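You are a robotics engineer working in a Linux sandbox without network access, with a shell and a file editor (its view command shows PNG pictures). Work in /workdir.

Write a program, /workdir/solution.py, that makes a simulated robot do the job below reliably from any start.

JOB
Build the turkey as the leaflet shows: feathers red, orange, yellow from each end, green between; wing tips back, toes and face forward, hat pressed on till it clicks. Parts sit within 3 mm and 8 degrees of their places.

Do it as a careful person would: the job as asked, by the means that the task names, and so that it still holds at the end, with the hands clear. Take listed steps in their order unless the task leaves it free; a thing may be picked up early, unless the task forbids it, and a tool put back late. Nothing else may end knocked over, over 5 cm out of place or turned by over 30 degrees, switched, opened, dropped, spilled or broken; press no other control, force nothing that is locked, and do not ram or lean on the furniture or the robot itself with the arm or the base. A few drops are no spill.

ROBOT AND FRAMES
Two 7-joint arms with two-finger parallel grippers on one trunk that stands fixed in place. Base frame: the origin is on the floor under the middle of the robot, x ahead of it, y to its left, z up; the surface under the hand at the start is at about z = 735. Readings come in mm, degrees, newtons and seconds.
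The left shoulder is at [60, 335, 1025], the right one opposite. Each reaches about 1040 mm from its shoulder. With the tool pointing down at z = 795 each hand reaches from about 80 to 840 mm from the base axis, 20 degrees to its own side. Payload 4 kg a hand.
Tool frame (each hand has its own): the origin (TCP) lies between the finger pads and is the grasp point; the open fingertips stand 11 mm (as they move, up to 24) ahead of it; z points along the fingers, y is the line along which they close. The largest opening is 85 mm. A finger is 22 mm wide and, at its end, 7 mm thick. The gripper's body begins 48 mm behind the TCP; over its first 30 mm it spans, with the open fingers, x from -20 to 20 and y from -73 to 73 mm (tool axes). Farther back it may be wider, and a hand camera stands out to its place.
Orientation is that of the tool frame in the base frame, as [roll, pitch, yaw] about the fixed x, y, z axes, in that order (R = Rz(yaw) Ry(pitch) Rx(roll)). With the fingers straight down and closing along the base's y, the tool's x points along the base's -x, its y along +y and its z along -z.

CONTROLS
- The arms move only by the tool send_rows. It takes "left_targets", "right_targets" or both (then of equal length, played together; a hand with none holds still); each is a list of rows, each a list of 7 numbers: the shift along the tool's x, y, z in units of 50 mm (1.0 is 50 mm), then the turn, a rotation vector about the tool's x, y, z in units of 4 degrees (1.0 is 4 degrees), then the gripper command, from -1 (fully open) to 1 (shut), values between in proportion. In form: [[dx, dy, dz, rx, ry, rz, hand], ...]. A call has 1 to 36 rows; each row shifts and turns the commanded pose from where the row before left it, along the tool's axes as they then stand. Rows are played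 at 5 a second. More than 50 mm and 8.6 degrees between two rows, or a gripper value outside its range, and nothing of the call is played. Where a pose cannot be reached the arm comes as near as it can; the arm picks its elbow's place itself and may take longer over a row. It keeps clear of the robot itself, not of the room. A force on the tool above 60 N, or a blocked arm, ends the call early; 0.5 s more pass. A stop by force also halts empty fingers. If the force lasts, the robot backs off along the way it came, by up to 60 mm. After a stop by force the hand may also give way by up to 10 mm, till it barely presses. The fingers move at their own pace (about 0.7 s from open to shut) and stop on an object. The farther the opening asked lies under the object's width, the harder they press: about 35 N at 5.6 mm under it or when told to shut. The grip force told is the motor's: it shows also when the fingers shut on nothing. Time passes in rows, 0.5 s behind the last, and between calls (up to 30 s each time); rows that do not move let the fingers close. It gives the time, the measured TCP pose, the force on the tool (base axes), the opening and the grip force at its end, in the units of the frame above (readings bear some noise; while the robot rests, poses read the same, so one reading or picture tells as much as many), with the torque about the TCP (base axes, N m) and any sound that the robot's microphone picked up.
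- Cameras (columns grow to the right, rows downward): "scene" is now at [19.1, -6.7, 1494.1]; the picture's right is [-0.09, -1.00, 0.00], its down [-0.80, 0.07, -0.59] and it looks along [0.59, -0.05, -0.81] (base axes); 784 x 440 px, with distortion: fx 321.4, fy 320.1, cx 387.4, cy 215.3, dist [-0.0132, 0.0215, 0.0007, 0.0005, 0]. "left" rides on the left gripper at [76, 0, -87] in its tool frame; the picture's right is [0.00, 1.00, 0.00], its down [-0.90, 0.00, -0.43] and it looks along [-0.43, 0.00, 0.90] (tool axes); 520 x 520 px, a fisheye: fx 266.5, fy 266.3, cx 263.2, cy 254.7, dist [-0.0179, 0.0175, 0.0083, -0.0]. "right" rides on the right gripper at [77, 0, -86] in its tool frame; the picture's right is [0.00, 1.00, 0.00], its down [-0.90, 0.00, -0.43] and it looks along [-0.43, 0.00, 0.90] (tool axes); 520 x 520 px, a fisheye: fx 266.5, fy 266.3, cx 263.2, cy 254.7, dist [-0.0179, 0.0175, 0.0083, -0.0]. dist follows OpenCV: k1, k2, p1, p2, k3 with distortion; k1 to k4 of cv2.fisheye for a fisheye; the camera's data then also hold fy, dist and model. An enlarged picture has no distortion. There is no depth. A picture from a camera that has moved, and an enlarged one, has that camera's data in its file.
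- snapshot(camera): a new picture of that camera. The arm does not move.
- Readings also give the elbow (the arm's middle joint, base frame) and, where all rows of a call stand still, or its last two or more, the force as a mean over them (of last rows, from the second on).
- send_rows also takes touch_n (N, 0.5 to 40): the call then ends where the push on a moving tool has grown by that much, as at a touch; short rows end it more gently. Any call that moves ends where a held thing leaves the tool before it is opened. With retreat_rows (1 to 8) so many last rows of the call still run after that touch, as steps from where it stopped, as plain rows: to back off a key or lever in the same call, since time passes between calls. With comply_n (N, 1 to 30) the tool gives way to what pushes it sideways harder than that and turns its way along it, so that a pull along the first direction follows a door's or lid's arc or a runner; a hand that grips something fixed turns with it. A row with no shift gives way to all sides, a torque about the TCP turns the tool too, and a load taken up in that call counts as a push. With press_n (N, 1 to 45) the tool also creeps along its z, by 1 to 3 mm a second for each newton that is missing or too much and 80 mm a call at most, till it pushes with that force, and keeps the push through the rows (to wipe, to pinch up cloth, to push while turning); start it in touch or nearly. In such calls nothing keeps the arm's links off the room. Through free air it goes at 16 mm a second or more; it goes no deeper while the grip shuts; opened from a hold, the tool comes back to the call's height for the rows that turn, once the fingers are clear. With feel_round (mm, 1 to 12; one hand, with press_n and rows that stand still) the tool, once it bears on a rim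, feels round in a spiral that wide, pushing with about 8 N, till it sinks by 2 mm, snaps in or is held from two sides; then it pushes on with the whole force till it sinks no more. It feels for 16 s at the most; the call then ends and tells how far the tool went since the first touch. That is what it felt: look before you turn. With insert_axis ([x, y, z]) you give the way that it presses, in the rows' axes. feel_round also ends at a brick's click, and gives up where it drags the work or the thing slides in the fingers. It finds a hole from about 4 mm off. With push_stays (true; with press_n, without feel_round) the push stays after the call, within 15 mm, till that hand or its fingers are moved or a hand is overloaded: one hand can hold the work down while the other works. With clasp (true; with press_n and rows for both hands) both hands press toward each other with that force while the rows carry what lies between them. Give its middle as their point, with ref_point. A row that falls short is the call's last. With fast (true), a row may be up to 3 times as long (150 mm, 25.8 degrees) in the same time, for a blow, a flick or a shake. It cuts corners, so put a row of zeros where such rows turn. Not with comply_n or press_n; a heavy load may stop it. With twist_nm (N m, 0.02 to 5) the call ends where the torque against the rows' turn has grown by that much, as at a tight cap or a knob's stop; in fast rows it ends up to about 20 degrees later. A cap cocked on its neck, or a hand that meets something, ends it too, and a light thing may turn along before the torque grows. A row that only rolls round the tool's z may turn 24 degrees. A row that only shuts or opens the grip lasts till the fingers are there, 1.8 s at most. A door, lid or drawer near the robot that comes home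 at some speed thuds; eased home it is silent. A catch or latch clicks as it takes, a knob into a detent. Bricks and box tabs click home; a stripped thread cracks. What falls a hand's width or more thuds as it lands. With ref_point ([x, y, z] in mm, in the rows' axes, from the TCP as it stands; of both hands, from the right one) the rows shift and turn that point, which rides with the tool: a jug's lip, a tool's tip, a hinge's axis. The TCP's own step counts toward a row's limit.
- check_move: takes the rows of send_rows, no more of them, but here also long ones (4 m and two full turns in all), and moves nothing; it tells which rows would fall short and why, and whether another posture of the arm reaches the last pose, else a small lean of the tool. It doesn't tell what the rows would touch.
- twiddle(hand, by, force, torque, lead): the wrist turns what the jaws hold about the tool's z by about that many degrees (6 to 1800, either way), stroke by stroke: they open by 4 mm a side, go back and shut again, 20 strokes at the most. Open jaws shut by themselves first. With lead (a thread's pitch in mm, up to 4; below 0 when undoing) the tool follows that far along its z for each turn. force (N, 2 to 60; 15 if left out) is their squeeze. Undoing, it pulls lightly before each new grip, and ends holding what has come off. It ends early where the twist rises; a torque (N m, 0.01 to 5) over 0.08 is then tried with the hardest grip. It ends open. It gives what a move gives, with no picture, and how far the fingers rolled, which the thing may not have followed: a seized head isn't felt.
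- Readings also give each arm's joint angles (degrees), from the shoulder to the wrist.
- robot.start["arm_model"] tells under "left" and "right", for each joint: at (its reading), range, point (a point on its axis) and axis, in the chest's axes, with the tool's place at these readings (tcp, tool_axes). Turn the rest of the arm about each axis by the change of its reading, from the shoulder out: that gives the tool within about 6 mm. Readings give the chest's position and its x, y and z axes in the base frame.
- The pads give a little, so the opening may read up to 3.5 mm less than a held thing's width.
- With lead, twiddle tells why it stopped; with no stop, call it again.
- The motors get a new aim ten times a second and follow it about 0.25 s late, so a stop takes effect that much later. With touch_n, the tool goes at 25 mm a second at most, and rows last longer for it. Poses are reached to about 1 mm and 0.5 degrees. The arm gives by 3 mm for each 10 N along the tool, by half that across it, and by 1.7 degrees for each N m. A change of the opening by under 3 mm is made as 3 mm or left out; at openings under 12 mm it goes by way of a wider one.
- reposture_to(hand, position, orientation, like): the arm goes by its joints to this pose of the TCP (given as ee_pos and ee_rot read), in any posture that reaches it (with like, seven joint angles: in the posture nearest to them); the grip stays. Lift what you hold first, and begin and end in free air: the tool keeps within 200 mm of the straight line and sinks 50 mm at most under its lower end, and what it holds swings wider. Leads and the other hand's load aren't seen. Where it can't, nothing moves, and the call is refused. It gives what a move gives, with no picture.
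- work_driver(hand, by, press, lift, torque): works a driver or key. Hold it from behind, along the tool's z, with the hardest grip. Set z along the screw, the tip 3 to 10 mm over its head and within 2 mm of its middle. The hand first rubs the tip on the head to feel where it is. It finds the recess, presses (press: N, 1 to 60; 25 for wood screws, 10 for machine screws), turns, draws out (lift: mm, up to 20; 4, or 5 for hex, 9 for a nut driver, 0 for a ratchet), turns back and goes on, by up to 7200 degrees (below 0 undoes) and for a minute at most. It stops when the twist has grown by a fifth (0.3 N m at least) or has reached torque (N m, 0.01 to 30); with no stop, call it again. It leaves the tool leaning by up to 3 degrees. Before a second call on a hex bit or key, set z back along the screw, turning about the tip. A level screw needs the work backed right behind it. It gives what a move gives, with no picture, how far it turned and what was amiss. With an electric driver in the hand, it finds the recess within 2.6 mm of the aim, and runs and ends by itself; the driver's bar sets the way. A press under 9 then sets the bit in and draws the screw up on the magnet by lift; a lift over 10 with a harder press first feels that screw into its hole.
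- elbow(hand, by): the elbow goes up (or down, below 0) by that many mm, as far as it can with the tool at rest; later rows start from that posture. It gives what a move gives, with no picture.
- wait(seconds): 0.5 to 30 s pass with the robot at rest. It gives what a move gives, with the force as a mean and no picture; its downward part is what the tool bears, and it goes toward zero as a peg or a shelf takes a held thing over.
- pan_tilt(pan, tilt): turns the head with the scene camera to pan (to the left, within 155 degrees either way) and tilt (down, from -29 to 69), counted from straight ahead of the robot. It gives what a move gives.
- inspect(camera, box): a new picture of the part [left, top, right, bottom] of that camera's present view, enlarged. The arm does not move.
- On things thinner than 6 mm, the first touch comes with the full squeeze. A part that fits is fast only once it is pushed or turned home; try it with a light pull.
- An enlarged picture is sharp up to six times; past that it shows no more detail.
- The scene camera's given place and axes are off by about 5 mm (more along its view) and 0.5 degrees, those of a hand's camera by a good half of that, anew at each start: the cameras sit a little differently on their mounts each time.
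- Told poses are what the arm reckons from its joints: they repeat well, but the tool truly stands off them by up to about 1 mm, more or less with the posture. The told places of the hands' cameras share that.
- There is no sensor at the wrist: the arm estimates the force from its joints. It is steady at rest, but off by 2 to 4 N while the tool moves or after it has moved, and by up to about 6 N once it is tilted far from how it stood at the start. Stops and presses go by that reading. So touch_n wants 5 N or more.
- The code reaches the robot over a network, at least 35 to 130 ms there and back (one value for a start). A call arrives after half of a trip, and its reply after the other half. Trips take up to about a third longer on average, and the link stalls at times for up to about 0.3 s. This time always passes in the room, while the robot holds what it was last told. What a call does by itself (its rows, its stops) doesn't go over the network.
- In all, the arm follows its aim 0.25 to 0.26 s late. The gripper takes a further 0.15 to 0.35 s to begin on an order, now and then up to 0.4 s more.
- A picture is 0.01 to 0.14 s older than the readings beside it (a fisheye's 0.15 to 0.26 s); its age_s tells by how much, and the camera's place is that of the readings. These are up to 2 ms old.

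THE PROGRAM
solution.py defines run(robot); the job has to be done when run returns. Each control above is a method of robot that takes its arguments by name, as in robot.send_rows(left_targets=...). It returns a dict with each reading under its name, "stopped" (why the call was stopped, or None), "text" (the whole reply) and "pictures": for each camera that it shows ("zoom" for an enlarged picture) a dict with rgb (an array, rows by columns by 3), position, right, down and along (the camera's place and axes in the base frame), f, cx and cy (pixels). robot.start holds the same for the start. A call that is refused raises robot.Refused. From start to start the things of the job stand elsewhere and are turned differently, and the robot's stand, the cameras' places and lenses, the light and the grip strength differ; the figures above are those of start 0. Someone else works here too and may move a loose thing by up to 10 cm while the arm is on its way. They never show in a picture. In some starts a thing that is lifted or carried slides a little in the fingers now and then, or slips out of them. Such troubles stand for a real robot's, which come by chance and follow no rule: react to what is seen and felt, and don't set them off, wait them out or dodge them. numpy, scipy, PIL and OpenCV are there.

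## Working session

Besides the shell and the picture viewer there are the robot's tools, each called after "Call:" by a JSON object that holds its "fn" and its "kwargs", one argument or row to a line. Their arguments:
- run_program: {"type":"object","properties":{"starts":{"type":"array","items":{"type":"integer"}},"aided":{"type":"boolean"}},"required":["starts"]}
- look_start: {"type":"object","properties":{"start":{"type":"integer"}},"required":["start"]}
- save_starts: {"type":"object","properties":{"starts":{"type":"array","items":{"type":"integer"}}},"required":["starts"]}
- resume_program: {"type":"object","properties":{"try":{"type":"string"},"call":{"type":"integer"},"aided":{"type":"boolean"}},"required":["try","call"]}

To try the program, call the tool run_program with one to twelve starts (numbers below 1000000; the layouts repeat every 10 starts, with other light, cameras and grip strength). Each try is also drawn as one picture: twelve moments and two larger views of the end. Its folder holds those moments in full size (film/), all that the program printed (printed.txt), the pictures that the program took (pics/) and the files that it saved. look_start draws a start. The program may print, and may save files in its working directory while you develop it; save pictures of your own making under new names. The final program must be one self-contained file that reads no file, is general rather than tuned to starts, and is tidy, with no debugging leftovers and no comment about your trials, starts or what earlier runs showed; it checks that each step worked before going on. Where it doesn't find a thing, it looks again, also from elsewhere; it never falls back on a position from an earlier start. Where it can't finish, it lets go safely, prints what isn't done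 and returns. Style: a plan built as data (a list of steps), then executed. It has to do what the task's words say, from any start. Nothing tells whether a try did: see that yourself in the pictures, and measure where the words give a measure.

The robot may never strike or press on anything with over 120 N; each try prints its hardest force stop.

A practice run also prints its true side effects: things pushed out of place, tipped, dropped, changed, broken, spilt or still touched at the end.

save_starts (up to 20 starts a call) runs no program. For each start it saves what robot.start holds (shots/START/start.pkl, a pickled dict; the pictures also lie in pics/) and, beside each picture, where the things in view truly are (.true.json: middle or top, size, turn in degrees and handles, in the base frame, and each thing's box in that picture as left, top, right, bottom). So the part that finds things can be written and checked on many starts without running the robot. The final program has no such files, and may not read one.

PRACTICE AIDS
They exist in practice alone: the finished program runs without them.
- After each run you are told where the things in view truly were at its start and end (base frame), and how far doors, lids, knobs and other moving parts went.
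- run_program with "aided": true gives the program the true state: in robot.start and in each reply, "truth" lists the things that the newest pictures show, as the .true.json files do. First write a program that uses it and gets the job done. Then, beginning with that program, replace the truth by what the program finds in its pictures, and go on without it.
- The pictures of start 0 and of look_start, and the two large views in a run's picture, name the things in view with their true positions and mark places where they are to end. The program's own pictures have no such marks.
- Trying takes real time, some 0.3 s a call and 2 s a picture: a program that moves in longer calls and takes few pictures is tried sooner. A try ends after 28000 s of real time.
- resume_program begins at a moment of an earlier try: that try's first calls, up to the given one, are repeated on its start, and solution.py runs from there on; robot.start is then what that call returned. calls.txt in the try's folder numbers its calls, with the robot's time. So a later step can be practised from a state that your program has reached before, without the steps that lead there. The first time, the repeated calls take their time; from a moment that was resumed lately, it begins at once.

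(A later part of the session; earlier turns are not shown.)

```bash
cd /workdir && cat src/i_bench.py src/j_crew.py
```

```text
# ----------------------------------------------------------------------------- what is where

GLIMPSED, SEEN, SURE = 0.12, 0.25, 0.4
LIFT, STANDOFF = 25.0, 14.0
KIT = [step.kind for step in PLAN]
SEARCH_ORDER = [LOG, BLOCK, BODY, HEAD, HAT, FOOT, BEAD, WING, COLLAR, *FEATHERS.values()]


def yaws_of(kind, rest, step=12):
    """Turns about the vertical that cover all the looks of a part that lies this way up."""
    return np.arange(0, 360 / sum((rest @ twin)[2] @ rest[2] > 0.999 for twin in kind.twins), step)


def upright_poses(kind, spot):
    return [standing(kind, np.eye(4), yaw, spot, TABLE) for yaw in yaws_of(kind, np.eye(4))]


class Bench:
    """What is known of the table: the mat, the leaflet, the rack, the loose parts and the built ones."""

    def __init__(self, plain):
        self.mat = mat_outline(plain, TABLE)
        poses = [standing(LEAFLET, np.eye(4), yaw, self.mat.mean(0) + (180, 0), TABLE) for yaw in range(-110, -69, 4)]
        _, self.leaflet = recognise(LEAFLET, [plain], poses, [], 280)
        self.rack, self.loose, self.built = [], [], {}
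        self.site, self.last_loss = None, np.r_[self.mat.mean(0), TABLE]

    @property
    def things(self):
        return [self.leaflet] + self.rack[:1] + self.loose + self.turkey

    @property
    def turkey(self):
        return list(self.built.values())

    def without(self, *parts):
        return [thing for thing in self.things if thing not in parts]

    def missing(self, kind):
        return KIT.count(kind) - sum(thing.kind is kind for thing in self.things)

    def forget(self, part):
        self.last_loss = part.middle
        self.rack, self.loose = ([thing for thing in things if thing is not part] for things in (self.rack, self.loose))

    # --- finding things

    def on_mat(self, points):
        return inside_by(self.mat, points) > 8

    def any_poses(self, kind, spot):
        """All the ways a part could lie at a spot: on the table, or on the log or the rack if they are there."""
        floors = [TABLE] + [TABLE + top for thing in self.things for base, top in ((LOG, LOG_TOP), (RACK, RACK_TOP))
                            if thing.kind is base and norm(thing.cloud[:, :2] - spot[:2]).min() < 15]
        return [standing(kind, rest, yaw, spot, floor)
                for floor in floors for rest, _ in kind.rests for yaw in yaws_of(kind, rest)]

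    def homes(self, kind):
        """The seats and slots into which a part may have fallen."""
        poses = [self.seat_of(step) for step in PLAN if step.kind is kind and step.host in self.built]
        if kind in FEATHERS.values():
            poses += [rack.pose @ shift(x, y, RACK_FLOOR) for rack in self.rack[:1] for x, y in RACK_SLOTS]
        return [pose for pose in poses if all(norm(thing.pose[:3, 3] - pose[:3, 3]) > 4 for thing in self.things)]

    def best_of(self, matches, least):
        chosen = []
        for rating, thing in sorted(matches, key=lambda match: -match[0]):
            twins = [other for other in self.things if other.kind is thing.kind]
            if rating > least and all(norm(thing.middle - other.middle) > 10 for other in chosen + twins):
                chosen.append(thing)
        return chosen

    def standing_ones(self, kind, view, count):
        """The best matches for a part that stands upright anywhere on the mat."""
        spots = sightings(kind, view, self.things, TABLE, self.on_mat, count + 3)
        return self.best_of([recognise(kind, [view], upright_poses(kind, spot), self.things, 0.7 * kind.mesh.radius)
                             for spot in spots], SEEN)[:count]

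    def guesses(self, kind, view, hand):
        """Whatever may be the part, lying in any way, best first."""
        scene = self.things + hand
        matches = [recognise(kind, [view], [pose], scene, 8) for pose in self.homes(kind)]
        for spot in sightings(kind, view, scene, TABLE, self.on_mat, 4, on_things=True):
            matches.append(recognise(kind, [view], self.any_poses(kind, spot), scene, 0.7 * kind.mesh.radius + 5))
        return self.best_of(matches, GLIMPSED)

    def find_rack(self, view):
        """Adds the rack and the feathers in it, told apart by their hues."""
        for full in self.standing_ones(FULL_RACK, view, 1):
            feathers = [Thing(FEATHERS["orange"], full.pose @ shift(x, y, RACK_FLOOR)) for x, y in RACK_SLOTS]
            hues = [hue_of(feather, view, feathers) for feather in feathers]
            colours = sorted(FEATHER_COLOURS, key=list(FEATHERS).index)
            feathers = [Thing(FEATHERS[colour], feathers[index].pose) for index, colour in zip(np.argsort(hues), colours)]
            self.rack = [Thing(RACK, full.pose)] + feathers
            self.loose += feathers

    def search(self, view):
        """Adds the parts that stand in view and are not yet known."""
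        for kind in SEARCH_ORDER:
            if kind is BLOCK and not self.rack:
                self.find_rack(view)
            if self.missing(kind) and kind not in FEATHERS.values():
                self.loose += self.standing_ones(kind, view, self.missing(kind))

    def review(self, view):
        """Follows whatever has been pushed or moved since it was last seen."""
        for group in filter(None, (self.turkey, self.rack)):
            whole, scene = joined(group), self.without(*group)
            rating, seen = recognise(whole.kind, [view], [whole.pose], scene, 15)
            if rating < SURE:
                rating, seen = recognise(whole.kind, [view], upright_poses(whole.kind, whole.middle), scene, 130)
            if rating > SEEN and max(gap(whole.kind, whole.pose, seen.pose)) > 6:
                for thing in group:
                    thing.pose = seen.pose @ inverse(whole.pose) @ thing.pose
        for part in [part for part in self.loose if part not in self.rack and part.upright]:
            if recognise(part.kind, [view], [part.pose], self.without(part), 12)[0] < SEEN:
                self.loose.remove(part)
                self.loose += self.standing_ones(part.kind, view, 1) or [part]

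    # --- the turkey

    def seat_of(self, step):
        return self.built[step.host].pose @ step.seat

    def misfit(self, part, step):
        """How far a part is short of its seat, how far beside it, and by what angle it is turned from it."""
        seat = self.seat_of(step) @ nudge(step.sag)
        off = difference(seat, part.kind.nearest(part.pose, seat))
        return -off[:3] @ step.push, norm(np.cross(off[:3], step.push)), norm(off[3:])

    def way_out(self, part):
        """The shift that frees a loose part: off its peg or out of its hole if it is on one, else up."""
        for step in PLAN:
            if step.kind is part.kind and step.host in self.built:
                short, beside, _ = self.misfit(part, step)
                if beside < 6 and -12 < short < step.depth + 2:
                    return self.seat_of(step)[:3, :3] @ step.push * (short - step.depth - STANDOFF)
        return UP * LIFT

    def carried_by(self, name):
        """A built part and all that sits on it."""
        return [self.built[name]] + [thing for step in PLAN if step.host == name and step.name in self.built
                                     for thing in self.carried_by(step.name)]

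    def turkey_plays(self):
        """How the log may have slid, and each built part within its seat; the parts start out square in their seats."""
        plays = []
        for step in PLAN:
            if step.name in self.built:
                thing = self.built[step.name]
                if step.host:
                    thing.pose = self.seat_of(step) @ nudge(step.sag)
                spread = (0.4, 0.4, 0.3, 0.5, 0.7, 1.5) if step.host else (2, 2, 0.6, 0.15, 0.15, 2)
                plays.append(Play(self.carried_by(step.name), thing.pose, spread))
        return plays

    # --- making room

    def in_the_way(self, site):
        """The things that the turkey would cover or hem in at this site."""
        def crowded(thing):
            x, y, _ = apply(inverse(site), thing.cloud).T
            return min(np.hypot(x, y).min() - 120, np.hypot(np.maximum(abs(x) - 125, 0), y - SLOT_Y).min() - 70) < 0
        return [thing for thing in self.things if thing.kind is not LOG and crowded(thing)]

    def choose_site(self):
        """Where to build: within easy reach of both arms, with little in the way, facing just past the head."""
        def site_at(x, y):
            return shift(x, y, TABLE) @ turn(z=math.degrees(math.atan2(y, x)) - 105)

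        def cost(site):
            blocking = sum(1 if thing in self.loose else 20 for thing in self.in_the_way(site))
            tall = clouds(thing for thing in self.things if thing.kind in (RACK, BLOCK))
            tail = apply(site, [(x, SLOT_Y, 0) for x in (-125, 0, 125)])
            nearness = np.maximum(150 - norm(tall[:, None, :2] - tail[:, :2]).min(initial=150), 0) / 20
            return blocking + nearness + (norm(site[:2, 3] - (430, -20)) / 90) ** 2

        sites = [site_at(x, y) for x in range(390, 531, 20) for y in range(-110, 91, 20)]
        self.site = min(sites, key=lambda site: cost(site) + max(100 - inside_by(self.mat, site[:2, 3]), 0))

    def free_spot(self, part, arms):
        """An open spot on the mat, within easy reach of these arms and not far from the part."""
        spots = np.array(list(itertools.product(range(300, 760, 25), range(-650, 500, 25))), float)
        turkey = apply(self.site, [(x, SLOT_Y, 0) for x in range(-125, 126, 25)] + level(circle(84), 0))
        others = np.r_[clouds(self.without(part))[::5, :2], turkey[:, :2]]
        space = np.minimum(cKDTree(others).query(spots)[0], inside_by(self.mat, spots) + 20) - part.kind.mesh.radius
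        reach = np.array([norm(spots - arm.shoulder[:2]) for arm in arms])
        cost = np.maximum(90 - space, 0) / 10 + np.maximum(reach.max(0) - 600, 0) / 15 + np.maximum(400 - reach.min(0), 0) / 15
        return spots[(cost + norm(spots - part.middle[:2]) / 300).argmin()]


# ----------------------------------------------------------------------------- moving and looking

PARK_JOINTS = {"left": [-43, 2, -1, 106, 0, 72, 113], "right": [-49, 2, -6, 106, 0, 72, 113]}


class Crew:
    """The two arms and the three cameras, at work among the things on the table."""

    def __init__(self, robot):
        self.link = Link(robot)
        self.arms = [Arm(self.link, side) for side in ("left", "right")]
        self.cameras = {arm: Camera(self.link, arm.side, arm) for arm in self.arms}
        self.head = self.bench = None

    # --- getting about

    def other(self, arm):
        return self.arms[1 - self.arms.index(arm)]

    def travel(self, arm, goal, alone=True):
        """Moves the arm, and what it holds, clear of everything to a pose; if alone, the other arm makes way first."""
        if alone:
            self.park(self.other(arm))
        things = self.bench.without(arm.load.part) if arm.load else self.bench.things
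        arm.move(*route(arm, goal, things + self.other(arm).gripper))

    def park(self, *arms):
        for arm in arms:
            if not arm.parked:
                self.travel(arm, arm.park, alone=False)

    def stow(self, arm):
        """Swings the arm by its joints into the posture from which it works."""
        angles = Rotation.from_matrix(arm.park[:3, :3]).as_euler("xyz", degrees=True)
        self.link.call("reposture_to", hand=arm.side, position=arm.park[:3, 3].tolist(), orientation=angles.tolist(),
                       like=PARK_JOINTS[arm.side])

    # --- taking stock

    def take_stock(self):
        """Finds the things on the table, finds out how the hands' cameras sit, and chooses where to build."""
        for arm in self.arms:
            self.stow(arm)
        self.link.call("pan_tilt", pan=-8, tilt=52)
        self.link.call("snapshot", camera="scene")
        self.head = Camera(self.link, "scene")
        self.bench = Bench(self.head.plain)
        self.bench.search(self.overview())
        for arm in self.arms:
            for x, y in ((330, 200), (400, 330), (380, 40)):
                self.travel(arm, tool_pose((x, y * arm.outward, 950), 30 * arm.outward))
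                if self.cameras[arm].calibrate():
                    break
        for kind in SEARCH_ORDER:
            while self.bench.missing(kind) and self.seek(kind):
                pass
        self.bench.choose_site()

    def overview(self):
        self.park(*self.arms)
        return self.head.panorama(np.array(level(self.bench.mat, TABLE) + level(self.bench.mat, TABLE + 150)))

    def vantages(self, focus, points, elevation, distance):
        """The nearer arm that has a view of the points, and the poses from which it has."""
        for arm in sorted(self.arms, key=lambda arm: norm(focus - arm.shoulder)):
            if found := self.cameras[arm].vantages(focus, points, self.bench.things, elevation, distance):
                return arm, found
        return None, []

    def look_from(self, arm, tool, focus, radius):
        arm.opening = FULL_WIDTH
        self.travel(arm, tool)
        return self.cameras[arm].look(focus, radius)

    def lookouts(self):
        """Views of the table and the hand that shows in them: from the head, then from above, patch by patch."""
        yield self.overview(), []
        bench, loss = self.bench, np.r_[self.bench.last_loss[:2], TABLE]
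        spots = np.array([(x, y, TABLE) for x in range(330, 1000, 190) for y in range(-660, 500, 190)], float)
        spots = sorted(spots[inside_by(bench.mat, spots) > -20], key=lambda spot: norm(spot - loss))
        for spot, elevation in [(loss, 80), (loss, 50)] + [(spot, 70) for spot in spots]:
            arm, vantages = self.vantages(spot, spot + level(circle(40, n=8) + circle(100, n=16), 25), elevation, 330)
            if vantages:
                yield self.look_from(arm, vantages[0][1], spot, 170), arm.gripper

    def examine(self, guess):
        """Looks closely at a supposed part from two sides; gives it as it truly lies, or None."""
        kind, bench = guess.kind, self.bench
        arm, vantages = self.vantages(guess.middle, guess.cloud[::len(kind.cloud) // 40], 60, 170 + kind.mesh.radius)
        if not vantages:
            return None
        aside = [vantage for vantage in vantages if abs(wrap(vantage[0] - vantages[0][0])) > 50]
        views = [self.look_from(arm, tool, guess.middle, kind.mesh.radius + 45) for _, tool in vantages[:1] + aside[:1]]
        matches = [recognise(kind, views, poses, bench.things, 30, 8, may_lean=True)
                   for poses in ([guess.pose], bench.any_poses(kind, guess.middle))]
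        return next(iter(bench.best_of(matches, SURE)), None)

    def seek(self, kind):
        """Looks for a part everywhere, however it may lie; whether one was found."""
        bench, refuted = self.bench, []
        for view, hand in self.lookouts():
            if kind in FEATHERS.values() and not bench.rack:
                bench.find_rack(view)
                if bench.rack:
                    return True
                continue
            for guess in bench.guesses(kind, view, hand)[:2]:
                if all(norm(guess.middle - spot) > 20 for spot in refuted):
                    if part := self.examine(guess):
                        bench.loose.append(part)
                        return True
                    refuted.append(guess.middle)
        return False

    # --- looking closely

    def locate(self, arm, part):
        """Finds a part and its neighbours again with the hand that hovers over it."""
        bench, kind = self.bench, part.kind
        view, others = self.cameras[arm].look(part.middle, kind.mesh.radius + 70), bench.without(part) + arm.gripper
        if part in bench.rack:
            scene = others + [part]
            fit([view], [Play(bench.rack, shift(*part.middle), (8, 8, 0.1, 0.1, 0.1, 2))], scene, (20, 8, 3))
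            fit([view], [Play(bench.rack, shift(*part.middle), (1, 1, 0.1, 0.1, 0.1, 1)),
                         Play([part], part.pose, (0.3, 0.3, 0.2, 1, 1, 1))], scene, (3, 1.2))
            if support(bench.rack[0], [view], scene) < SEEN:
                raise Setback("the rack is not where it was seen")
            rating, seen = support(part, [view], scene), part
        elif part.upright and part.cloud[:, 2].min() < TABLE + 3:
            poses = upright_poses(kind, part.middle)
            poses = [pose for pose in poses if not kind.has_face or gap(kind, pose, part.pose)[1] < 90]
            rating, seen = recognise(kind, [view], poses, others, 30)
        else:
            views = [view, self.head.look(part.middle, kind.mesh.radius + 50)]
            rating, seen = recognise(kind, views, [part.pose], others, 12, may_lean=True)
        if rating < SURE:
            raise Lost(part, "is not where it was seen")
        part.pose = kind.nearest(seen.pose, part.pose)
        for thing in bench.loose:
            if thing is not part and thing not in bench.rack and norm(thing.middle - part.middle) < 130:
                rating, seen = recognise(thing.kind, [view], [thing.pose], bench.without(thing) + arm.gripper, 20)
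                if rating > SURE:
                    thing.pose = seen.pose

    def tie_head(self, arm, part):
        """Finds how the head's camera sits, from a part whose place the hand's camera has just told."""
        view = self.head.look(part.middle, part.kind.mesh.radius + 25)
        scene = self.bench.things + arm.gripper
        fit([view], [Play([part], part.pose, (0.01,) * 6)], scene, (25, 10, 4, 1.5))
        if support(part, [view], scene) > SURE:
            self.head.adopt(view, (1, 1, 2, 0.05, 0.05, 0.2))

    def views_of(self, arm, focus, radius=75):
        """Views of a point from this hand, from the head and from the other hand if it is out; and what is in them."""
        views, scene = [self.cameras[arm].look(focus, radius), self.head.look(focus, radius + 15)], self.bench.things
        other = self.other(arm)
        if not other.parked:
            views.append(replace(self.cameras[other].look(focus, radius), spread=(1.5, 1.5, 1.5, 0.3, 0.3, 0.3)))
            scene += other.gripper
        return views, scene + arm.gripper

    def fit_turkey(self, views, scene):
        """Follows the turkey as a whole, if it has slid a little."""
        turkey = self.bench.turkey
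        fit(views, [Play(turkey, turkey[0].pose, (6, 6, 0.3, 0.1, 0.1, 4))], scene, (14, 6))

    def measure(self, part, views, scene, frame, spread, widest, at_turkey):
        """Fits a part that is off by about spread, or at worst by widest; gives the share of its edges that show."""
        if at_turkey:
            self.fit_turkey(views, scene)
        for _ in range(2):
            plays = self.bench.turkey_plays() if at_turkey else []
            fit(views, plays + [Play([part], frame, spread)], scene, (5, 2.5, 1.2))
            if not refit(part, views, scene, frame, widest):
                break
        return support(part, views, scene)

    def second_eye(self, arm, focus, reached):
        """Brings the other hand's camera to where it sees from the side what this arm does, up to the pose reached."""
        helper = self.other(arm)
        if helper.parked:
            points = clouds([arm.load.part] + self.bench.turkey)
            things = self.bench.things + arm.gripper + [Thing(thing.kind, reached) for thing in arm.gripper]
            for _, tool in self.cameras[helper].vantages(focus, points[norm(points - focus) < 24][::4], things, 25, 240):
                apart = (helper.wrist(tool) - arm.wrist(arm.pose))[1] * helper.outward
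                if apart > 130:
                    helper.opening = FULL_WIDTH
                    return self.travel(helper, tool, alone=False)
        return None

    def inspect(self):
        """Looks the turkey over from both sides. Gives the steps whose parts are amiss, with the parts still in sight."""
        bench, views, amiss = self.bench, [], {}
        log = bench.turkey[0].pose
        focus, front = apply(log, (0, 0, 90)), heading(log) - 90
        for arm in self.arms:
            vantages = self.cameras[arm].vantages(focus, np.array([focus]), bench.things[:1], 45, 330)
            if vantages:
                _, tool = min(vantages, key=lambda vantage: abs(wrap(vantage[0] - front + 35 * arm.outward)))
                views.append(replace(self.look_from(arm, tool, focus, 135), spread=(1, 1, 1, 0.25, 0.25, 0.25)))
        self.park(*self.arms)
        views.append(self.head.look(focus, 150))
        self.fit_turkey(views, bench.things)
        fit(views, bench.turkey_plays(), bench.things, (5, 2.5, 1.2))
        for step in PLAN[1:]:
            part = bench.built.get(step.name)
            if part and evidence(part, views, bench.things)[1] > 60:
                if support(part, views, bench.things) < 0.55:
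                    refit(part, views, bench.things, part.pose, (4, 4, 4, 8, 8, 8))
                short, beside, angle = bench.misfit(part, step)
                if support(part, views, bench.things) < SEEN:
                    amiss[step] = None
                elif math.hypot(short, beside) > 2.8 or angle > 7.5:
                    amiss[step] = part
        return amiss
```

```bash
cd /workdir && cat src/k_builder.py
```

```text
# ----------------------------------------------------------------------------- doing the work

MOST_SETBACKS = 30


@dataclass
class Target:
    """Where a part is to go: to the seat of a step, or else to a pose on the table."""
    step: Step = None
    pose: np.ndarray = None


class Builder(Crew):
    """Carries out the steps of the plan."""

    # --- choosing how to move a part

    def goal_of(self, target):
        """The part's pose when it is let go, the direction in which it gets there, and from how far."""
        if not target.step:
            return target.pose, -UP, 0.0
        step, seat = target.step, self.bench.seat_of(target.step)
        push = seat[:3, :3] @ step.push
        return shift(*-push * step.drop) @ seat, push, step.depth - step.drop

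    def origin(self, part):
        return Place(part.kind, part.pose, self.bench.way_out(part), PICK_GAPE, self.bench.without(part))

    def destination(self, part, target):
        goal, push, depth = self.goal_of(target)
        return Place(part.kind, goal, -push * (depth + STANDOFF), RELEASE_GAPE, self.bench.without(part))

    def berth(self, arm, part, target, holds):
        """At the turkey, the hand's camera is best in front."""
        return Berth(arm, self.destination(part, target), holds, -self.bench.site[:3, 1] * bool(target.step))

    def direct(self, part, target):
        """The grasps of the best single carry to the target, or None."""
        holds, origin = holds_of(part.kind), self.origin(part)
        berths = [self.berth(arm, part, target, holds) for arm in self.arms]
        for rocks in ((0,), (-14, -7, 7, 14)):
            found = [best_carry(Berth(berth.arm, origin, holds, rocks=rocks), berth, 16) for berth in berths]
            if any(found):
                return min(filter(None, found), key=cost_of)
        return None

    def stopover(self, part, target, limit):
        """The best stop on the table from which one carry gets to the target, with the grasps that get there.

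        With no target, it is the stop at which the part stands most nearly upright.
        """
        kind, best = part.kind, None
        holds = holds_of(kind, not (target and part.upright))
        rests = [rest for rest, firmness in kind.rests if firmness > 6.5 and (not target or tilt(rest) < 1)]
        finals = [self.berth(arm, part, target, holds_of(kind)) for arm in self.arms] if target else [None]
        for arm in self.arms:
            source = Berth(arm, self.origin(part), holds, rocks=(0, -7, 7, -14, 14))
            for final, rest in itertools.product(finals, rests if np.isfinite(source.costs).any() else []):
                spot = self.bench.free_spot(part, (arm, final.arm) if final else self.arms)
                for yaw in yaws_of(kind, rest, 30):
                    stop = Target(pose=standing(kind, rest, yaw, spot, TABLE))
                    rest_of_way = tilt(rest) / 10
                    if final:
                        place = Place(kind, stop.pose, UP * LIFT, PICK_GAPE, self.bench.without(part))
                        onward = best_carry(Berth(final.arm, place, final.holds), final, limit)
                        rest_of_way = cost_of(onward) if onward else np.inf
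                    if grasps := rest_of_way < limit and best_carry(source, self.berth(arm, part, stop, holds),
                                                                    limit - rest_of_way):
                        best, limit = (stop, grasps), cost_of(grasps) + rest_of_way - 0.2
        return best

    def handover(self, part, target):
        """The grasps with which one hand passes the part to the other, which takes it to the target; or None."""
        found = []
        for giver, taker in itertools.permutations(self.arms):
            source = Berth(giver, self.origin(part), holds_of(part.kind, True))
            found.append(best_handover(source, self.berth(taker, part, target, holds_of(part.kind)),
                                       self.bench.free_spot(part, self.arms), self.bench.without(part)))
        return min(filter(None, found), key=cost_of, default=None)

    def next_leg(self, part, target):
        """Where to take the part next on its way to the target, and the grasps for that."""
        grasps = self.direct(part, target)
        cost = cost_of(grasps) if grasps else 30
        if leg := cost > 8 and self.stopover(part, target, cost - 5):
            return leg
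        if grasps := grasps or self.handover(part, target):
            return target, grasps
        if leg := self.stopover(part, None, 40):
            return leg
        raise Lost(part, "can't be taken where it lies")

    # --- taking parts

    def take(self, part, grasp, tool):
        """Comes down on the part from where the hand hovers, and shuts the jaws on it."""
        arm = grasp.arm
        self.travel(arm, tool @ shift(z=-HOVER), alone=False)
        arm.move(tool @ shift(z=-25), tool, pace=0.3, touch_n=10)
        gape = arm.opening
        arm.open_to(0)
        if abs(arm.width - grasp.width + 0.5) > 3:
            arm.open_to(gape)
            raise Setback(f"the jaws did not shut squarely on the {part.kind.name}")
        askew = gap(part.kind, part.pose, tool @ grasp.grip)[1]
        arm.load = Load(part, grasp.grip, grasp.width, 0.4 + askew / 2)

    def pick(self, part, grasp):
        """Takes the part from where it lies; False if it turns out to lie so that it needs another grasp."""
        arm, expected = grasp.arm, part.pose
        arm.opening = min(grasp.width + PICK_GAPE, FULL_WIDTH)
        self.travel(arm, grasp.tool @ shift(z=-HOVER))
        self.locate(arm, part)
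        tool, place = part.pose @ inverse(expected) @ grasp.tool, self.origin(part)
        if norm(difference(grasp.tool, tool)) > 22 or not place.admits(arm, tool, grasp.width, 0.7):
            return False
        self.take(part, grasp, tool)
        if part in self.bench.rack:
            self.bench.rack.remove(part)
        arm.move(shift(*place.way_out) @ arm.pose, pace=0.3)
        return True

    def gauge(self, arm, focus, at_turkey):
        """Finds how the held part sits in the jaws, and where the turkey stands; whether they both show."""
        load = arm.load
        views, scene = self.views_of(arm, focus)
        shown = self.measure(load.part, views, scene, arm.pose @ shift(z=12), (2, 0.3, 2, load.skew, 3, load.skew),
                             (5, 0.3, 5, load.skew, 9, load.skew), at_turkey)
        if load.part.kind.has_face and faces_away(load.part, views, scene):
            load.part.pose = load.part.pose @ turn(z=180)
        load.grip = inverse(arm.pose) @ load.part.pose
        return shown > SEEN and (not at_turkey or support(joined(self.bench.turkey), views, scene) > SEEN)

    def hand_over(self, give, take):
        giver, taker, part = give.arm, take.arm, give.arm.load.part
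        self.travel(giver, give.tool)
        if not self.gauge(giver, part.middle, False):
            raise Setback(f"the {part.kind.name} does not show in the hand")

        def taking():
            return part.kind.nearest(part.pose, take.tool @ take.grip) @ inverse(take.grip)

        taker.opening = min(take.width + PICK_GAPE, FULL_WIDTH)
        self.travel(taker, taking() @ shift(z=-HOVER), alone=False)
        shown = self.measure(part, *self.views_of(taker, part.middle), giver.pose @ shift(z=12),
                             (2, 2, 2, 1, 2, 1), (5, 1, 5, 1, 9, 1), False)
        if shown < SEEN or not hands_clear(give, take, inverse(giver.pose) @ taking(), 2):
            raise Setback(f"the {part.kind.name} can't be passed from hand to hand")
        self.take(part, take, taking())
        self.release(giver)
        self.park(giver)

    # --- placing parts

    def tool_for(self, arm, target, short):
        """The tool's pose that has the held part so many mm short of the target."""
        part, (goal, push, _) = arm.load.part, self.goal_of(target)
        return shift(*-push * short) @ part.kind.nearest(goal, part.pose) @ inverse(arm.load.grip)

    def line_up(self, arm, target):
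        """Brings the held part just short of the target, by eye."""
        part = arm.load.part
        for _ in range(5):
            goal, push, depth = self.goal_of(target)
            if not self.gauge(arm, (goal[:3, 3] - push * depth + part.middle) / 2, bool(target.step)):
                raise Setback(f"the {part.kind.name} or its place does not show as it should")
            wanted = self.tool_for(arm, target, depth + STANDOFF)
            off = difference(arm.pose, wanted)
            if norm(off[:3]) < 4 and norm(off[3:]) < 3:
                return
            if not self.destination(part, target).admits(arm, self.tool_for(arm, target, 0), arm.load.width, 0.2):
                raise Setback(f"the {part.kind.name} has shifted too far in the fingers")
            self.travel(arm, wanted, alone=False)
        raise Setback(f"the {part.kind.name} does not line up")

    def push(self, arm, target, start):
        """Pushes the held part from start mm short of the target till it is there or meets something.

        Gives how far short it is then. A push from the side may shove the turkey along, so that is checked by eye.
        """
        _, direction, _ = self.goal_of(target)
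        arm.play([self.tool_for(arm, target, short) for short in np.linspace(start, -1, int(start / 2) + 3)[1:]], touch_n=8)
        if direction[2] > -0.98 and not self.gauge(arm, arm.load.part.middle, True):
            return np.inf
        return direction @ (self.tool_for(arm, target, 0)[:3, 3] - arm.pose[:3, 3])

    def insert(self, arm, target):
        """Lines the held part up and pushes it home; if it catches, backs out and looks again, also from the side."""
        goal, direction, depth = self.goal_of(target)
        may_tap = bool(target.step and target.step.tap)
        for attempt in range(4):
            if target.step and (attempt or may_tap):
                point = apply(goal, target.step.tap) if may_tap else goal[:3, 3]
                self.second_eye(arm, point - direction * depth, self.tool_for(arm, target, 0))
            self.line_up(arm, target)
            lined_up = self.tool_for(arm, target, depth + STANDOFF)
            arm.move(self.tool_for(arm, target, depth + 4), pace=0.3)
            short = self.push(arm, target, depth + 4)
            if 2.5 < short < depth - 5:
                short = self.push(arm, target, short)
            if short < (depth - 6 if may_tap else 2.5):
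                return
            arm.move(lined_up, pace=0.3)
        raise Setback(f"the {arm.load.part.kind.name} does not go in")

    def press(self, arm, target, clicks):
        """Presses the held part on, harder and harder, till one more click than so many has been heard."""
        axis = self.goal_of(target)[1] @ arm.pose[:3, :3]
        for force in (15, 30, 45):
            if self.link.clicks == clicks:
                arm.play([arm.pose] * 8, press_n=force, insert_axis=axis.tolist())
        if self.link.clicks == clicks:
            arm.move(self.tool_for(arm, target, target.step.depth + STANDOFF), pace=0.3)
            raise Setback(f"the {target.step.name} did not click")

    def release(self, arm):
        arm.load = None
        arm.open_to(arm.width + RELEASE_GAPE)
        arm.move(arm.pose @ shift(z=-0.7 * HOVER), pace=0.4)

    def put_down(self, arm):
        """Sets what the arm holds on an open spot, however it sits in the fingers, and lets go."""
        load, kind = arm.load, arm.load.part.kind
        spot, holds = self.bench.free_spot(load.part, [arm]), Holds(inverse(load.grip)[None], np.array([load.width]), np.zeros(1))
        options = [(40.0, placed(arm.pose, np.r_[spot, arm.pose[2, 3] + TABLE - load.part.cloud[:, 2].min()]))]
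        for (rest, firmness), lift in itertools.product(kind.rests, (0, 4)):
            for yaw in yaws_of(kind, rest, 30):
                place = Place(kind, standing(kind, rest, yaw, spot, TABLE + lift), UP * LIFT, RELEASE_GAPE, [])
                grasp = Berth(arm, place, holds).grasp(0)
                options.append((grasp.cost + lift + 10 / firmness + tilt(rest) / 30, grasp.tool))
        tool = min(options, key=lambda option: option[0])[1]
        self.travel(arm, shift(z=40) @ tool)
        arm.play(arm.glide(arm.pose, tool, 0.1), touch_n=7)
        self.release(arm)

    def bring(self, part, target):
        """Gets the part to the target, by way of stops on the table or the other hand if need be; gives the arm."""
        for _ in range(10):
            leg, grasps = self.next_leg(part, target)
            if self.pick(part, grasps[0]):
                if len(grasps) > 2:
                    self.hand_over(*grasps[1:3])
                arm, clicks, (_, direction, depth) = grasps[-1].arm, self.link.clicks, self.goal_of(leg)
                self.travel(arm, shift(*-direction * (depth + STANDOFF)) @ grasps[-1].tool)
                self.insert(arm, leg)
                if leg.step and leg.step.clicks:
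                    self.press(arm, leg, clicks)
                self.release(arm)
                if leg is target:
                    return arm
        raise Setback(f"no hold gets the {part.kind.name} to its place")

    def tap(self, part, step):
        """Pushes a part that hangs short of its seat home with the tips of the shut fingers; gives the arm."""
        seat = self.bench.seat_of(step)
        direction, point = seat[:3, :3] @ step.push, apply(seat, step.tap)
        tips, around = np.concatenate([kind.mesh.vertices for kind in gripper_kinds(0)[:2]]), clouds(self.bench.without(part))
        options = []
        for arm, azimuth, lean in itertools.product(self.arms, range(0, 360, 90), (30, 45)):
            tool = tool_pose((0, 0, 0), heading(seat) + azimuth, lean * np.cross(-UP, direction)[:2])
            ahead = apply(tool, tips) @ direction
            tool = placed(tool, point + 1.5 * direction - apply(tool, tips[ahead > ahead.max() - 0.4]).mean(0))
            options.append((min(arm.slack(tool) / 4, room(around, tool, gripper_boxes(0)).min()), arm, tool))
        _, arm, tool = max(options, key=lambda option: option[0])
        before = shift(*-direction * (step.depth + STANDOFF)) @ tool
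        arm.opening = 0
        self.travel(arm, before)
        arm.play(arm.glide(before, tool, 0.07), touch_n=8)
        arm.opening = 30
        arm.move(shift(*-direction * 15) @ tool, before @ shift(z=-30), pace=0.4)
        return arm

    # --- the steps

    def check(self, arm, part, step):
        """Finds how a part that was just let go sits on the turkey."""
        views, scene = self.views_of(arm, part.middle)
        if self.measure(part, views, scene, part.pose, (1.5, 1.5, 1.5, 3, 3, 3), (4, 4, 4, 8, 8, 8), True) < SEEN:
            raise Lost(part, "does not show at its place")
        if part.kind.has_face and faces_away(part, views, scene):
            part.pose = part.pose @ turn(z=180)

    def lay_log(self, log):
        """Clears the site and sets the log down there."""
        bench = self.bench
        for part in bench.in_the_way(bench.site):
            if part in bench.loose and part not in bench.rack:
                arm = min(self.arms[::-1], key=lambda arm: norm(part.middle - arm.shoulder) > 650)
                self.bring(part, Target(pose=standing(part.kind, np.eye(4), heading(part.pose), bench.free_spot(part, [arm]), TABLE)))
        arm = self.bring(log, Target(pose=bench.site))
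        self.locate(arm, log)
        self.tie_head(arm, log)

    def build_in(self, part, step):
        """Brings a part to its seat unless it is there already, and makes sure that it sits well."""
        def hangs():
            short, beside, angle = self.bench.misfit(part, step)
            return step.tap and 1.2 < short < step.depth and beside < 4 and angle < 15

        def seated():
            short, beside, angle = self.bench.misfit(part, step)
            return math.hypot(short, beside) < 2.5 and angle < 6.5

        if step.clicks or not (seated() or hangs()):
            arm = self.bring(part, Target(step))
            part.pose = shift(z=-step.drop) @ part.pose @ nudge(step.sag)
            self.check(arm, part, step)
        for _ in range(2):
            if hangs():
                arm = self.tap(part, step)
                part.pose = self.bench.seat_of(step) @ nudge(step.sag)
                self.check(arm, part, step)
        if not seated():
            raise Setback(f"the {step.name} is not in its place")

    def do(self, step):
        bench = self.bench
        if not any(thing.kind is step.kind for thing in bench.loose) and not self.seek(step.kind):
            raise LookupError(f"the {step.name} is nowhere to be seen")
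        aim = (bench.seat_of(step) if step.host else bench.site)[:3, 3]
        part = min((thing for thing in bench.loose if thing.kind is step.kind), key=lambda thing: norm(thing.middle - aim))
        if step.host:
            self.build_in(part, step)
        else:
            self.lay_log(part)
        bench.loose.remove(part)
        bench.built[step.name] = part

    def look_over(self):
        """Inspects the turkey. Parts that are amiss and can be got at count as not built; gives the names of the others."""
        bench, stuck = self.bench, []
        for step, part in reversed(self.inspect().items()):
            if step.under in bench.built or len(bench.carried_by(step.name)) > 1:
                stuck.append(step.name)
            else:
                bench.last_loss = bench.built.pop(step.name).middle
                bench.loose += [part] if part else []
        return stuck

    def free_hands(self):
        """Puts down whatever is held and takes both arms out of the way."""
        for arm in sorted(self.arms, key=lambda arm: bool(arm.load)):
            if arm.load:
                self.put_down(arm)
            elif not arm.parked and arm.slack(arm.pose @ shift(z=-50)) > 0:
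                arm.play(arm.glide(arm.pose, arm.pose @ shift(z=-50), 0.4))
            self.park(arm)

    def recover(self):
        self.free_hands()
        for arm in self.arms:
            self.stow(arm)
        self.bench.review(self.overview())
        if len(self.bench.built) > 1:
            self.look_over()

    def work(self):
        """Does the first step that isn't done, again and again; gives the names of what is not as it should be."""
        setbacks, shaken = 0, False
        while setbacks < MOST_SETBACKS:
            try:
                if not self.bench or self.bench.site is None:
                    self.take_stock()
                elif shaken:
                    self.recover()
                shaken = False
                for step in PLAN:
                    if step.name not in self.bench.built:
                        self.do(step)
                stuck = self.look_over()
                if len(self.bench.built) == len(PLAN):
                    return stuck
            except Setback as setback:
                print(f"Setback: {setback}.")
                if isinstance(setback, Lost):
                    self.bench.forget(setback.part)
                shaken = True
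            setbacks += 1
        return []


def run(robot):
    builder, amiss = Builder(robot), []
    try:
        amiss = builder.work()
    except LookupError as reason:
        print(f"Stopped: {reason}.")
    finally:
        for _ in range(3):
            with contextlib.suppress(Setback):
                builder.free_hands()
    amiss += [step.name for step in PLAN if step.name not in builder.bench.built]
    print(f"Not done: {', '.join(amiss)}." if amiss else "The turkey is built.")
```

```bash
cd /workdir && cat dev/debug.py dev/mk.sh dev/t_plan.py dev/see.py dev/ed.py dev/lib.py; ls dev runs
```

```text
# ---- development only
import pickle, time, traceback
LOGF=open('log.txt','w');SHOT=[0];T0=time.time();REC=[]
np.set_printoptions(suppress=True,precision=1,linewidth=200)
def say(*a): print(*a,file=LOGF,flush=True)
def rgb_of(view): return np.clip(np.exp(view.tones@np.linalg.inv(TONE_AXES).T)-20,0,255).astype(np.uint8)
def record(tag,views,scene,marked,extra=None):
    SHOT[0]+=1
    pickle.dump(dict(tag=tag,views=[(cv2.imencode('.jpg',rgb_of(v),[1,97,cv2.IMWRITE_JPEG_SAMPLING_FACTOR,cv2.IMWRITE_JPEG_SAMPLING_FACTOR_444])[1],v.pose,v.f,v.centre,v.spread) for v in views],
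        scene=[('full rack' if t.kind is FULL_RACK else t.kind.name,t.pose) for t in scene],marked=[scene.index(t) for t in marked if t in scene],extra=extra),open(f'v{SHOT[0]:03d}.pkl','wb'))
    return SHOT[0]
def wrap_method(cls,name,before=None,after=None):
    old=getattr(cls,name)
    def new(self,*a,**k):
        c=before(self,*a,**k) if before else None
        r=old(self,*a,**k)
        if after: after(self,r,c,*a,**k)
        return r
    setattr(cls,name,new)
NC=[0];LASTV={}
def after_call(self,r,c,control,**k):
    NC[0]+=1
    snd=[l for l in r.get('text','').split('\n') if any(w in l.lower() for w in('sound','click','thud','heard'))]
    if r.get('stopped') or snd: say(f'    call {NC[0]} {control} stopped={r.get("stopped")}',snd[:2])
wrap_method(Link,'call',after=after_call)
wrap_method(Camera,'enlarge',after=lambda s,r,c,*a:LASTV.__setitem__(s.name,r))
wrap_method(Camera,'calibrate',after=lambda s,r,c:say('calib',s.name,r,np.array2string(difference(np.eye(4),s.fix),precision=2)))
def sh(p): return f'({p[0,3]:.0f},{p[1,3]:.0f},{p[2,3]:.0f} h{heading(p):.0f})'
def tl(p):
    az,ln=azimuth_and_lean(p);return f'({p[0,3]:.0f},{p[1,3]:.0f},{p[2,3]:.0f} az{az:.0f} ln{norm(ln):.0f})'
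wrap_method(Bench,'search',after=lambda s,r,c,v,*a,**k:say('search v',record('search',[v],s.things,s.things),*[f'{t.kind.name[:6]}{sh(t.pose)}' for t in s.things if 'feat' not in t.kind.name],'missing',[k.name for k in SEARCH_ORDER if s.missing(k)]))
wrap_method(Bench,'choose_site',after=lambda s,r,c,*a:say('site',sh(r),[t.kind.name for t in s.in_the_way(r)]))
wrap_method(Builder,'do',before=lambda s,st:say(f'== {st.name} call {NC[0]} t={s.link.reply["time_s"]:.0f} real={time.time()-T0:.0f}'))
def after_locate(s,r,c,arm,part):
    sc=s.bench.things+s.cameras[arm].hand();v=LASTV[arm.side]
    say(f'  locate v{record("locate",[v],sc,[part],dict(w=arm.width,prior=c))} {r} {part.kind.name} {sh(part.pose)} moved {apply(part.pose,part.kind.mesh.middle)-apply(c,part.kind.mesh.middle)} {gap(part.kind,c,part.pose)[1]:.0f}deg s={support(part,[v],sc):.2f}')
wrap_method(Builder,'locate',before=lambda s,arm,part:part.pose.copy(),after=after_locate)
def before_measure(s,arm,focus,plays): return [t.pose.copy() for t in s.bench.things]
def after_measure(s,r,c,arm,focus,plays):
    views,sc=r;part=plays[0].things[0];T=s.bench.things;p0=c[T.index(part)]
    n=record('measure',views,sc,[part]+list(s.bench.built.values()),dict(w=arm.width,prior=c,tool=arm.pose,built={k:T.index(t) for k,t in s.bench.built.items()}))
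    P=arm.pose@shift(z=12);o=f'  measure v{n} part {difference(P,part.pose@inverse(p0)@P)} s={support(part,views[:1],sc):.2f}/{support(part,views[1:],sc):.2f}'
    if s.bench.built:
        L=s.bench.built['log slice'];o+=f' log {difference(c[T.index(L)],L.pose)[[0,1,2,5]]} s={support(L,views[:1],sc):.2f}/{support(L,views[1:],sc):.2f}'
    say(o)
wrap_method(Builder,'measure',before=before_measure,after=after_measure)
def before_carry(s,part,target,t): say(f' carry {part.kind.name} {sh(part.pose)} -> {target.step.name if target.step else sh(target.pose)} {t.arm.side} c={t.cost:.1f} w={t.width} {tl(t.start)} {tl(t.end)} real={time.time()-T0:.0f}')
wrap_method(Builder,'carry',before=before_carry)
def before_open(s,w):
    if w==0: say(f'  close at {difference(LASTGOAL[0],s.pose)} F={s.force}')
LASTGOAL=[None]
wrap_method(Arm,'move',before=lambda s,*g,**k:LASTGOAL.__setitem__(0,g[-1]))
wrap_method(Arm,'open_to',before=before_open)
wrap_method(Builder,'push_home',after=lambda s,r,c,arm,t:say(f'  push short={r:.1f} F={arm.force} w={arm.width} off={difference(s.tool_for(arm,t,0),arm.pose)}'))
_seated=Builder.seated
def seated(s,arm,part,step):
    r=_seated(s,arm,part,step);seat=s.bench.seat_of(step);G=[difference(seat,part.pose@t) for t in part.kind.twins]
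    say('  seated',r,min(G,key=lambda g:norm(g[3:])));return True
Builder.seated=seated
_run=run
def run(robot):
    try: _run(robot)
    except Exception as e:
        say('EXC',repr(e),[f'{f.name}:{f.lineno}' for f in traceback.extract_tb(e.__traceback__) if f.name!='new']);print('EXC',repr(e)[:200])
    say(f'end real={time.time()-T0:.0f}')
#!/bin/bash
cd /workdir; cat src/*.py dev/debug.py $@ > solution.py; python -c "import ast;ast.parse(open('solution.py').read())"
exec(open('/workdir/dev/lib.py').read())
class R: pass
r=R();r.start=pickle.load(open('/workdir/shots/0/start.pkl','rb'))
B=Builder(r);b=B.bench=Bench.__new__(Bench)
b.mat=pickle.load(open('/workdir/dev/mat0.pkl','rb'));b.leaflet=Thing(LEAFLET,shift(950,50,735)@turn(z=-90));b.rack=[];b.loose=[]
b.site=shift(430,-20,735)@turn(z=-108)
rng=np.random.default_rng(int(sys.argv[2]) if len(sys.argv)>2 else 0)
for n in eval(sys.argv[1]):
    st=PLAN[n];b.built={'log slice':Thing(LOG,b.site)}
    for s in PLAN[1:n]: b.built[s.name]=Thing(s.kind,b.seat_of(s))
    for rest,firm in st.kind.rests:
        if firm<4 or (tilt(rest)<1 and 'feath' in st.name): continue
        out=[];t0=time.time()
        for rep in range(2):
            part=Thing(st.kind,standing(st.kind,rest,rng.uniform(0,360),np.array([rng.uniform(450,750),rng.choice([-1,1])*rng.uniform(200,300)]),TABLE));b.loose=[part];T=Target(st);o=''
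            for k in range(5):
                try: leg,g=B.next_leg(part,T)
                except Setback: o+='FAIL';break
                o+=f"{''.join(x.arm.side[0] for x in g[::2])}{cost_of(g):.0f}/w{g[0].width:.0f}"+('' if leg is T else f'>t{tilt(leg.pose):.0f} ')
                if leg is T: break
                part.pose=leg.pose
            else: o+='LOOP'
            out.append(o)
        print(st.name,np.round(-rest[2,:3],1),out,f'{time.time()-t0:.0f}s',flush=True)
# python dev/see.py RUNDIR "n,n,.." [cols] [scale] [raw] -> dev/m.png
exec(open('/workdir/dev/lib.py').read())
KINDS={k.name:k for k in [LOG,BLOCK,FOOT,BEAD,BODY,WING,COLLAR,HEAD,HAT,RACK,LEAFLET,*FEATHERS.values()]};KINDS['full rack']=FULL_RACK
def load(run,n):
    d=pickle.load(open(glob.glob(f'/workdir/runs/{run}*')[0]+f'/v{n:03d}.pkl','rb'))
    views=[View(tone_of(cv2.imdecode(j,1)),p,f,c,s) for j,p,f,c,s in d['views']]
    G=dict(zip(('pads','holders','hand'),gripper_kinds(round((d['extra'] or {}).get('w',85),1))))
    scene=[Thing({**KINDS,**G}[k],p) for k,p in d['scene']]
    return views,scene,[scene[i] for i in d['marked']],d['extra']
if __name__=='__main__' and sys.argv[0].endswith('see.py'):
    ims=[]
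    for n in eval('['+sys.argv[2]+']'):
        views,scene,marked,_=load(sys.argv[1],n)
        for v in views:
            im=overlay(v,marked if len(sys.argv)<6 else [],scene)
            if im.shape[1]==784: im=im[:,132:652]
            im=im.copy();cv2.putText(im,str(n),(4,16),0,0.6,(255,0,0),2);ims.append(im)
    mont(ims,'/workdir/dev/m.png',int(sys.argv[3]) if len(sys.argv)>3 else 3,float(sys.argv[4]) if len(sys.argv)>4 else 1)
def sub(f,a,b):
    import glob
    f=glob.glob(f'/workdir/src/{f}*')[0] if len(f)==1 else '/workdir/'+f
    s=open(f).read();assert a in s,(f,a);open(f,'w').write(s.replace(a,b))
def between(f,a,b,new):
    import glob
    f=glob.glob(f'/workdir/src/{f}*')[0] if len(f)==1 else '/workdir/'+f
    s=open(f).read();i=s.index(a);j=s.index(b,i) if b else len(s);open(f,'w').write(s[:i]+new+s[j:])
import sys,pickle,glob,time,json
sys.path.insert(0,'/workdir/dev')
for f in sorted(glob.glob('/workdir/src/*.py')): exec(compile(open(f).read(),f,'exec'))
from mont import mont
np.set_printoptions(suppress=True,precision=2,linewidth=170)
def camT(p):
    T=shift(*p['position']);U,_,V=np.linalg.svd(np.stack([p['right'],p['down'],p['along']],1));T[:3,:3]=U@V;return T
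def mkview(p,corr=None):
    return View(tone_of(p['rgb']),camT(p)@(np.eye(4) if corr is None else nudge(corr)),p['f'],np.array([p['cx'],p['cy']]))
def rgb_of(view):
    return np.clip(np.exp(view.tones@np.linalg.inv(TONE_AXES).T)-20,0,255).astype(np.uint8)
def overlay(view,things,scene,k=1,labels=None):
    im=cv2.resize(rgb_of(view),None,fx=k,fy=k)
    for j,t in enumerate(things):
        e=edges_of(t,view,scene,500)
        if not len(e.points): continue
        pl,su=edge_peaks(e,replace(view,tones=cv2.GaussianBlur(view.tones,(0,0),.8)),4)
        ok=(su*(abs(pl)<max(1.2,0.4*view.scale_at(t.middle)))).max(1)
        for p,o in zip(e.pixels,ok): cv2.circle(im,tuple(np.round((p+.5)*k-.5).astype(int).tolist()),1,(0,0,255) if o>0.3 else (255,0,255),-1)
        if labels: cv2.putText(im,labels[j],tuple((view.project(t.middle)*k+[12,-12]).astype(int).tolist()),0,0.45,(255,0,0),1)
    return im
dev:
ba0.py
base.py
debug.py
ed.py
exp_collect.py
exp_probe.py
kin0.py
lay0.pkl
lay1.pkl
lay2.pkl
lay3.pkl
lay4.pkl
lay5.pkl
lay6.pkl
lay7.pkl
lay8.pkl
lay9.pkl
lib.py
m.png
m2.png
mat0.pkl
mat1.pkl
mat2.pkl
mat3.pkl
mat4.pkl
mat5.pkl
mat6.pkl
mat7.pkl
mat8.pkl
mat9.pkl
mk.sh
mont.py
mount_r0.npy
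rect.py
see.py
sf1.py
sf2.pkl
sf2.py
sf3.pkl
sf3.py
sf4.pkl
sf4.py
shapefit.py
showlog.py
src_v1
t_col.py
t_dbg.py
t_find.py
t_pads.py
t_plan.py

runs:
002_start1
003_start0
004_start0
005_start0
006_start0
007_start0
008_start0
008_start1
008_start2
008_start3
008_start4
008_start5
008_start6
008_start7
008_start8
008_start9
009_start0
010_start0
011_start0
012_start0
013_start0
014_start0
015_start1
015_start2
015_start3
```

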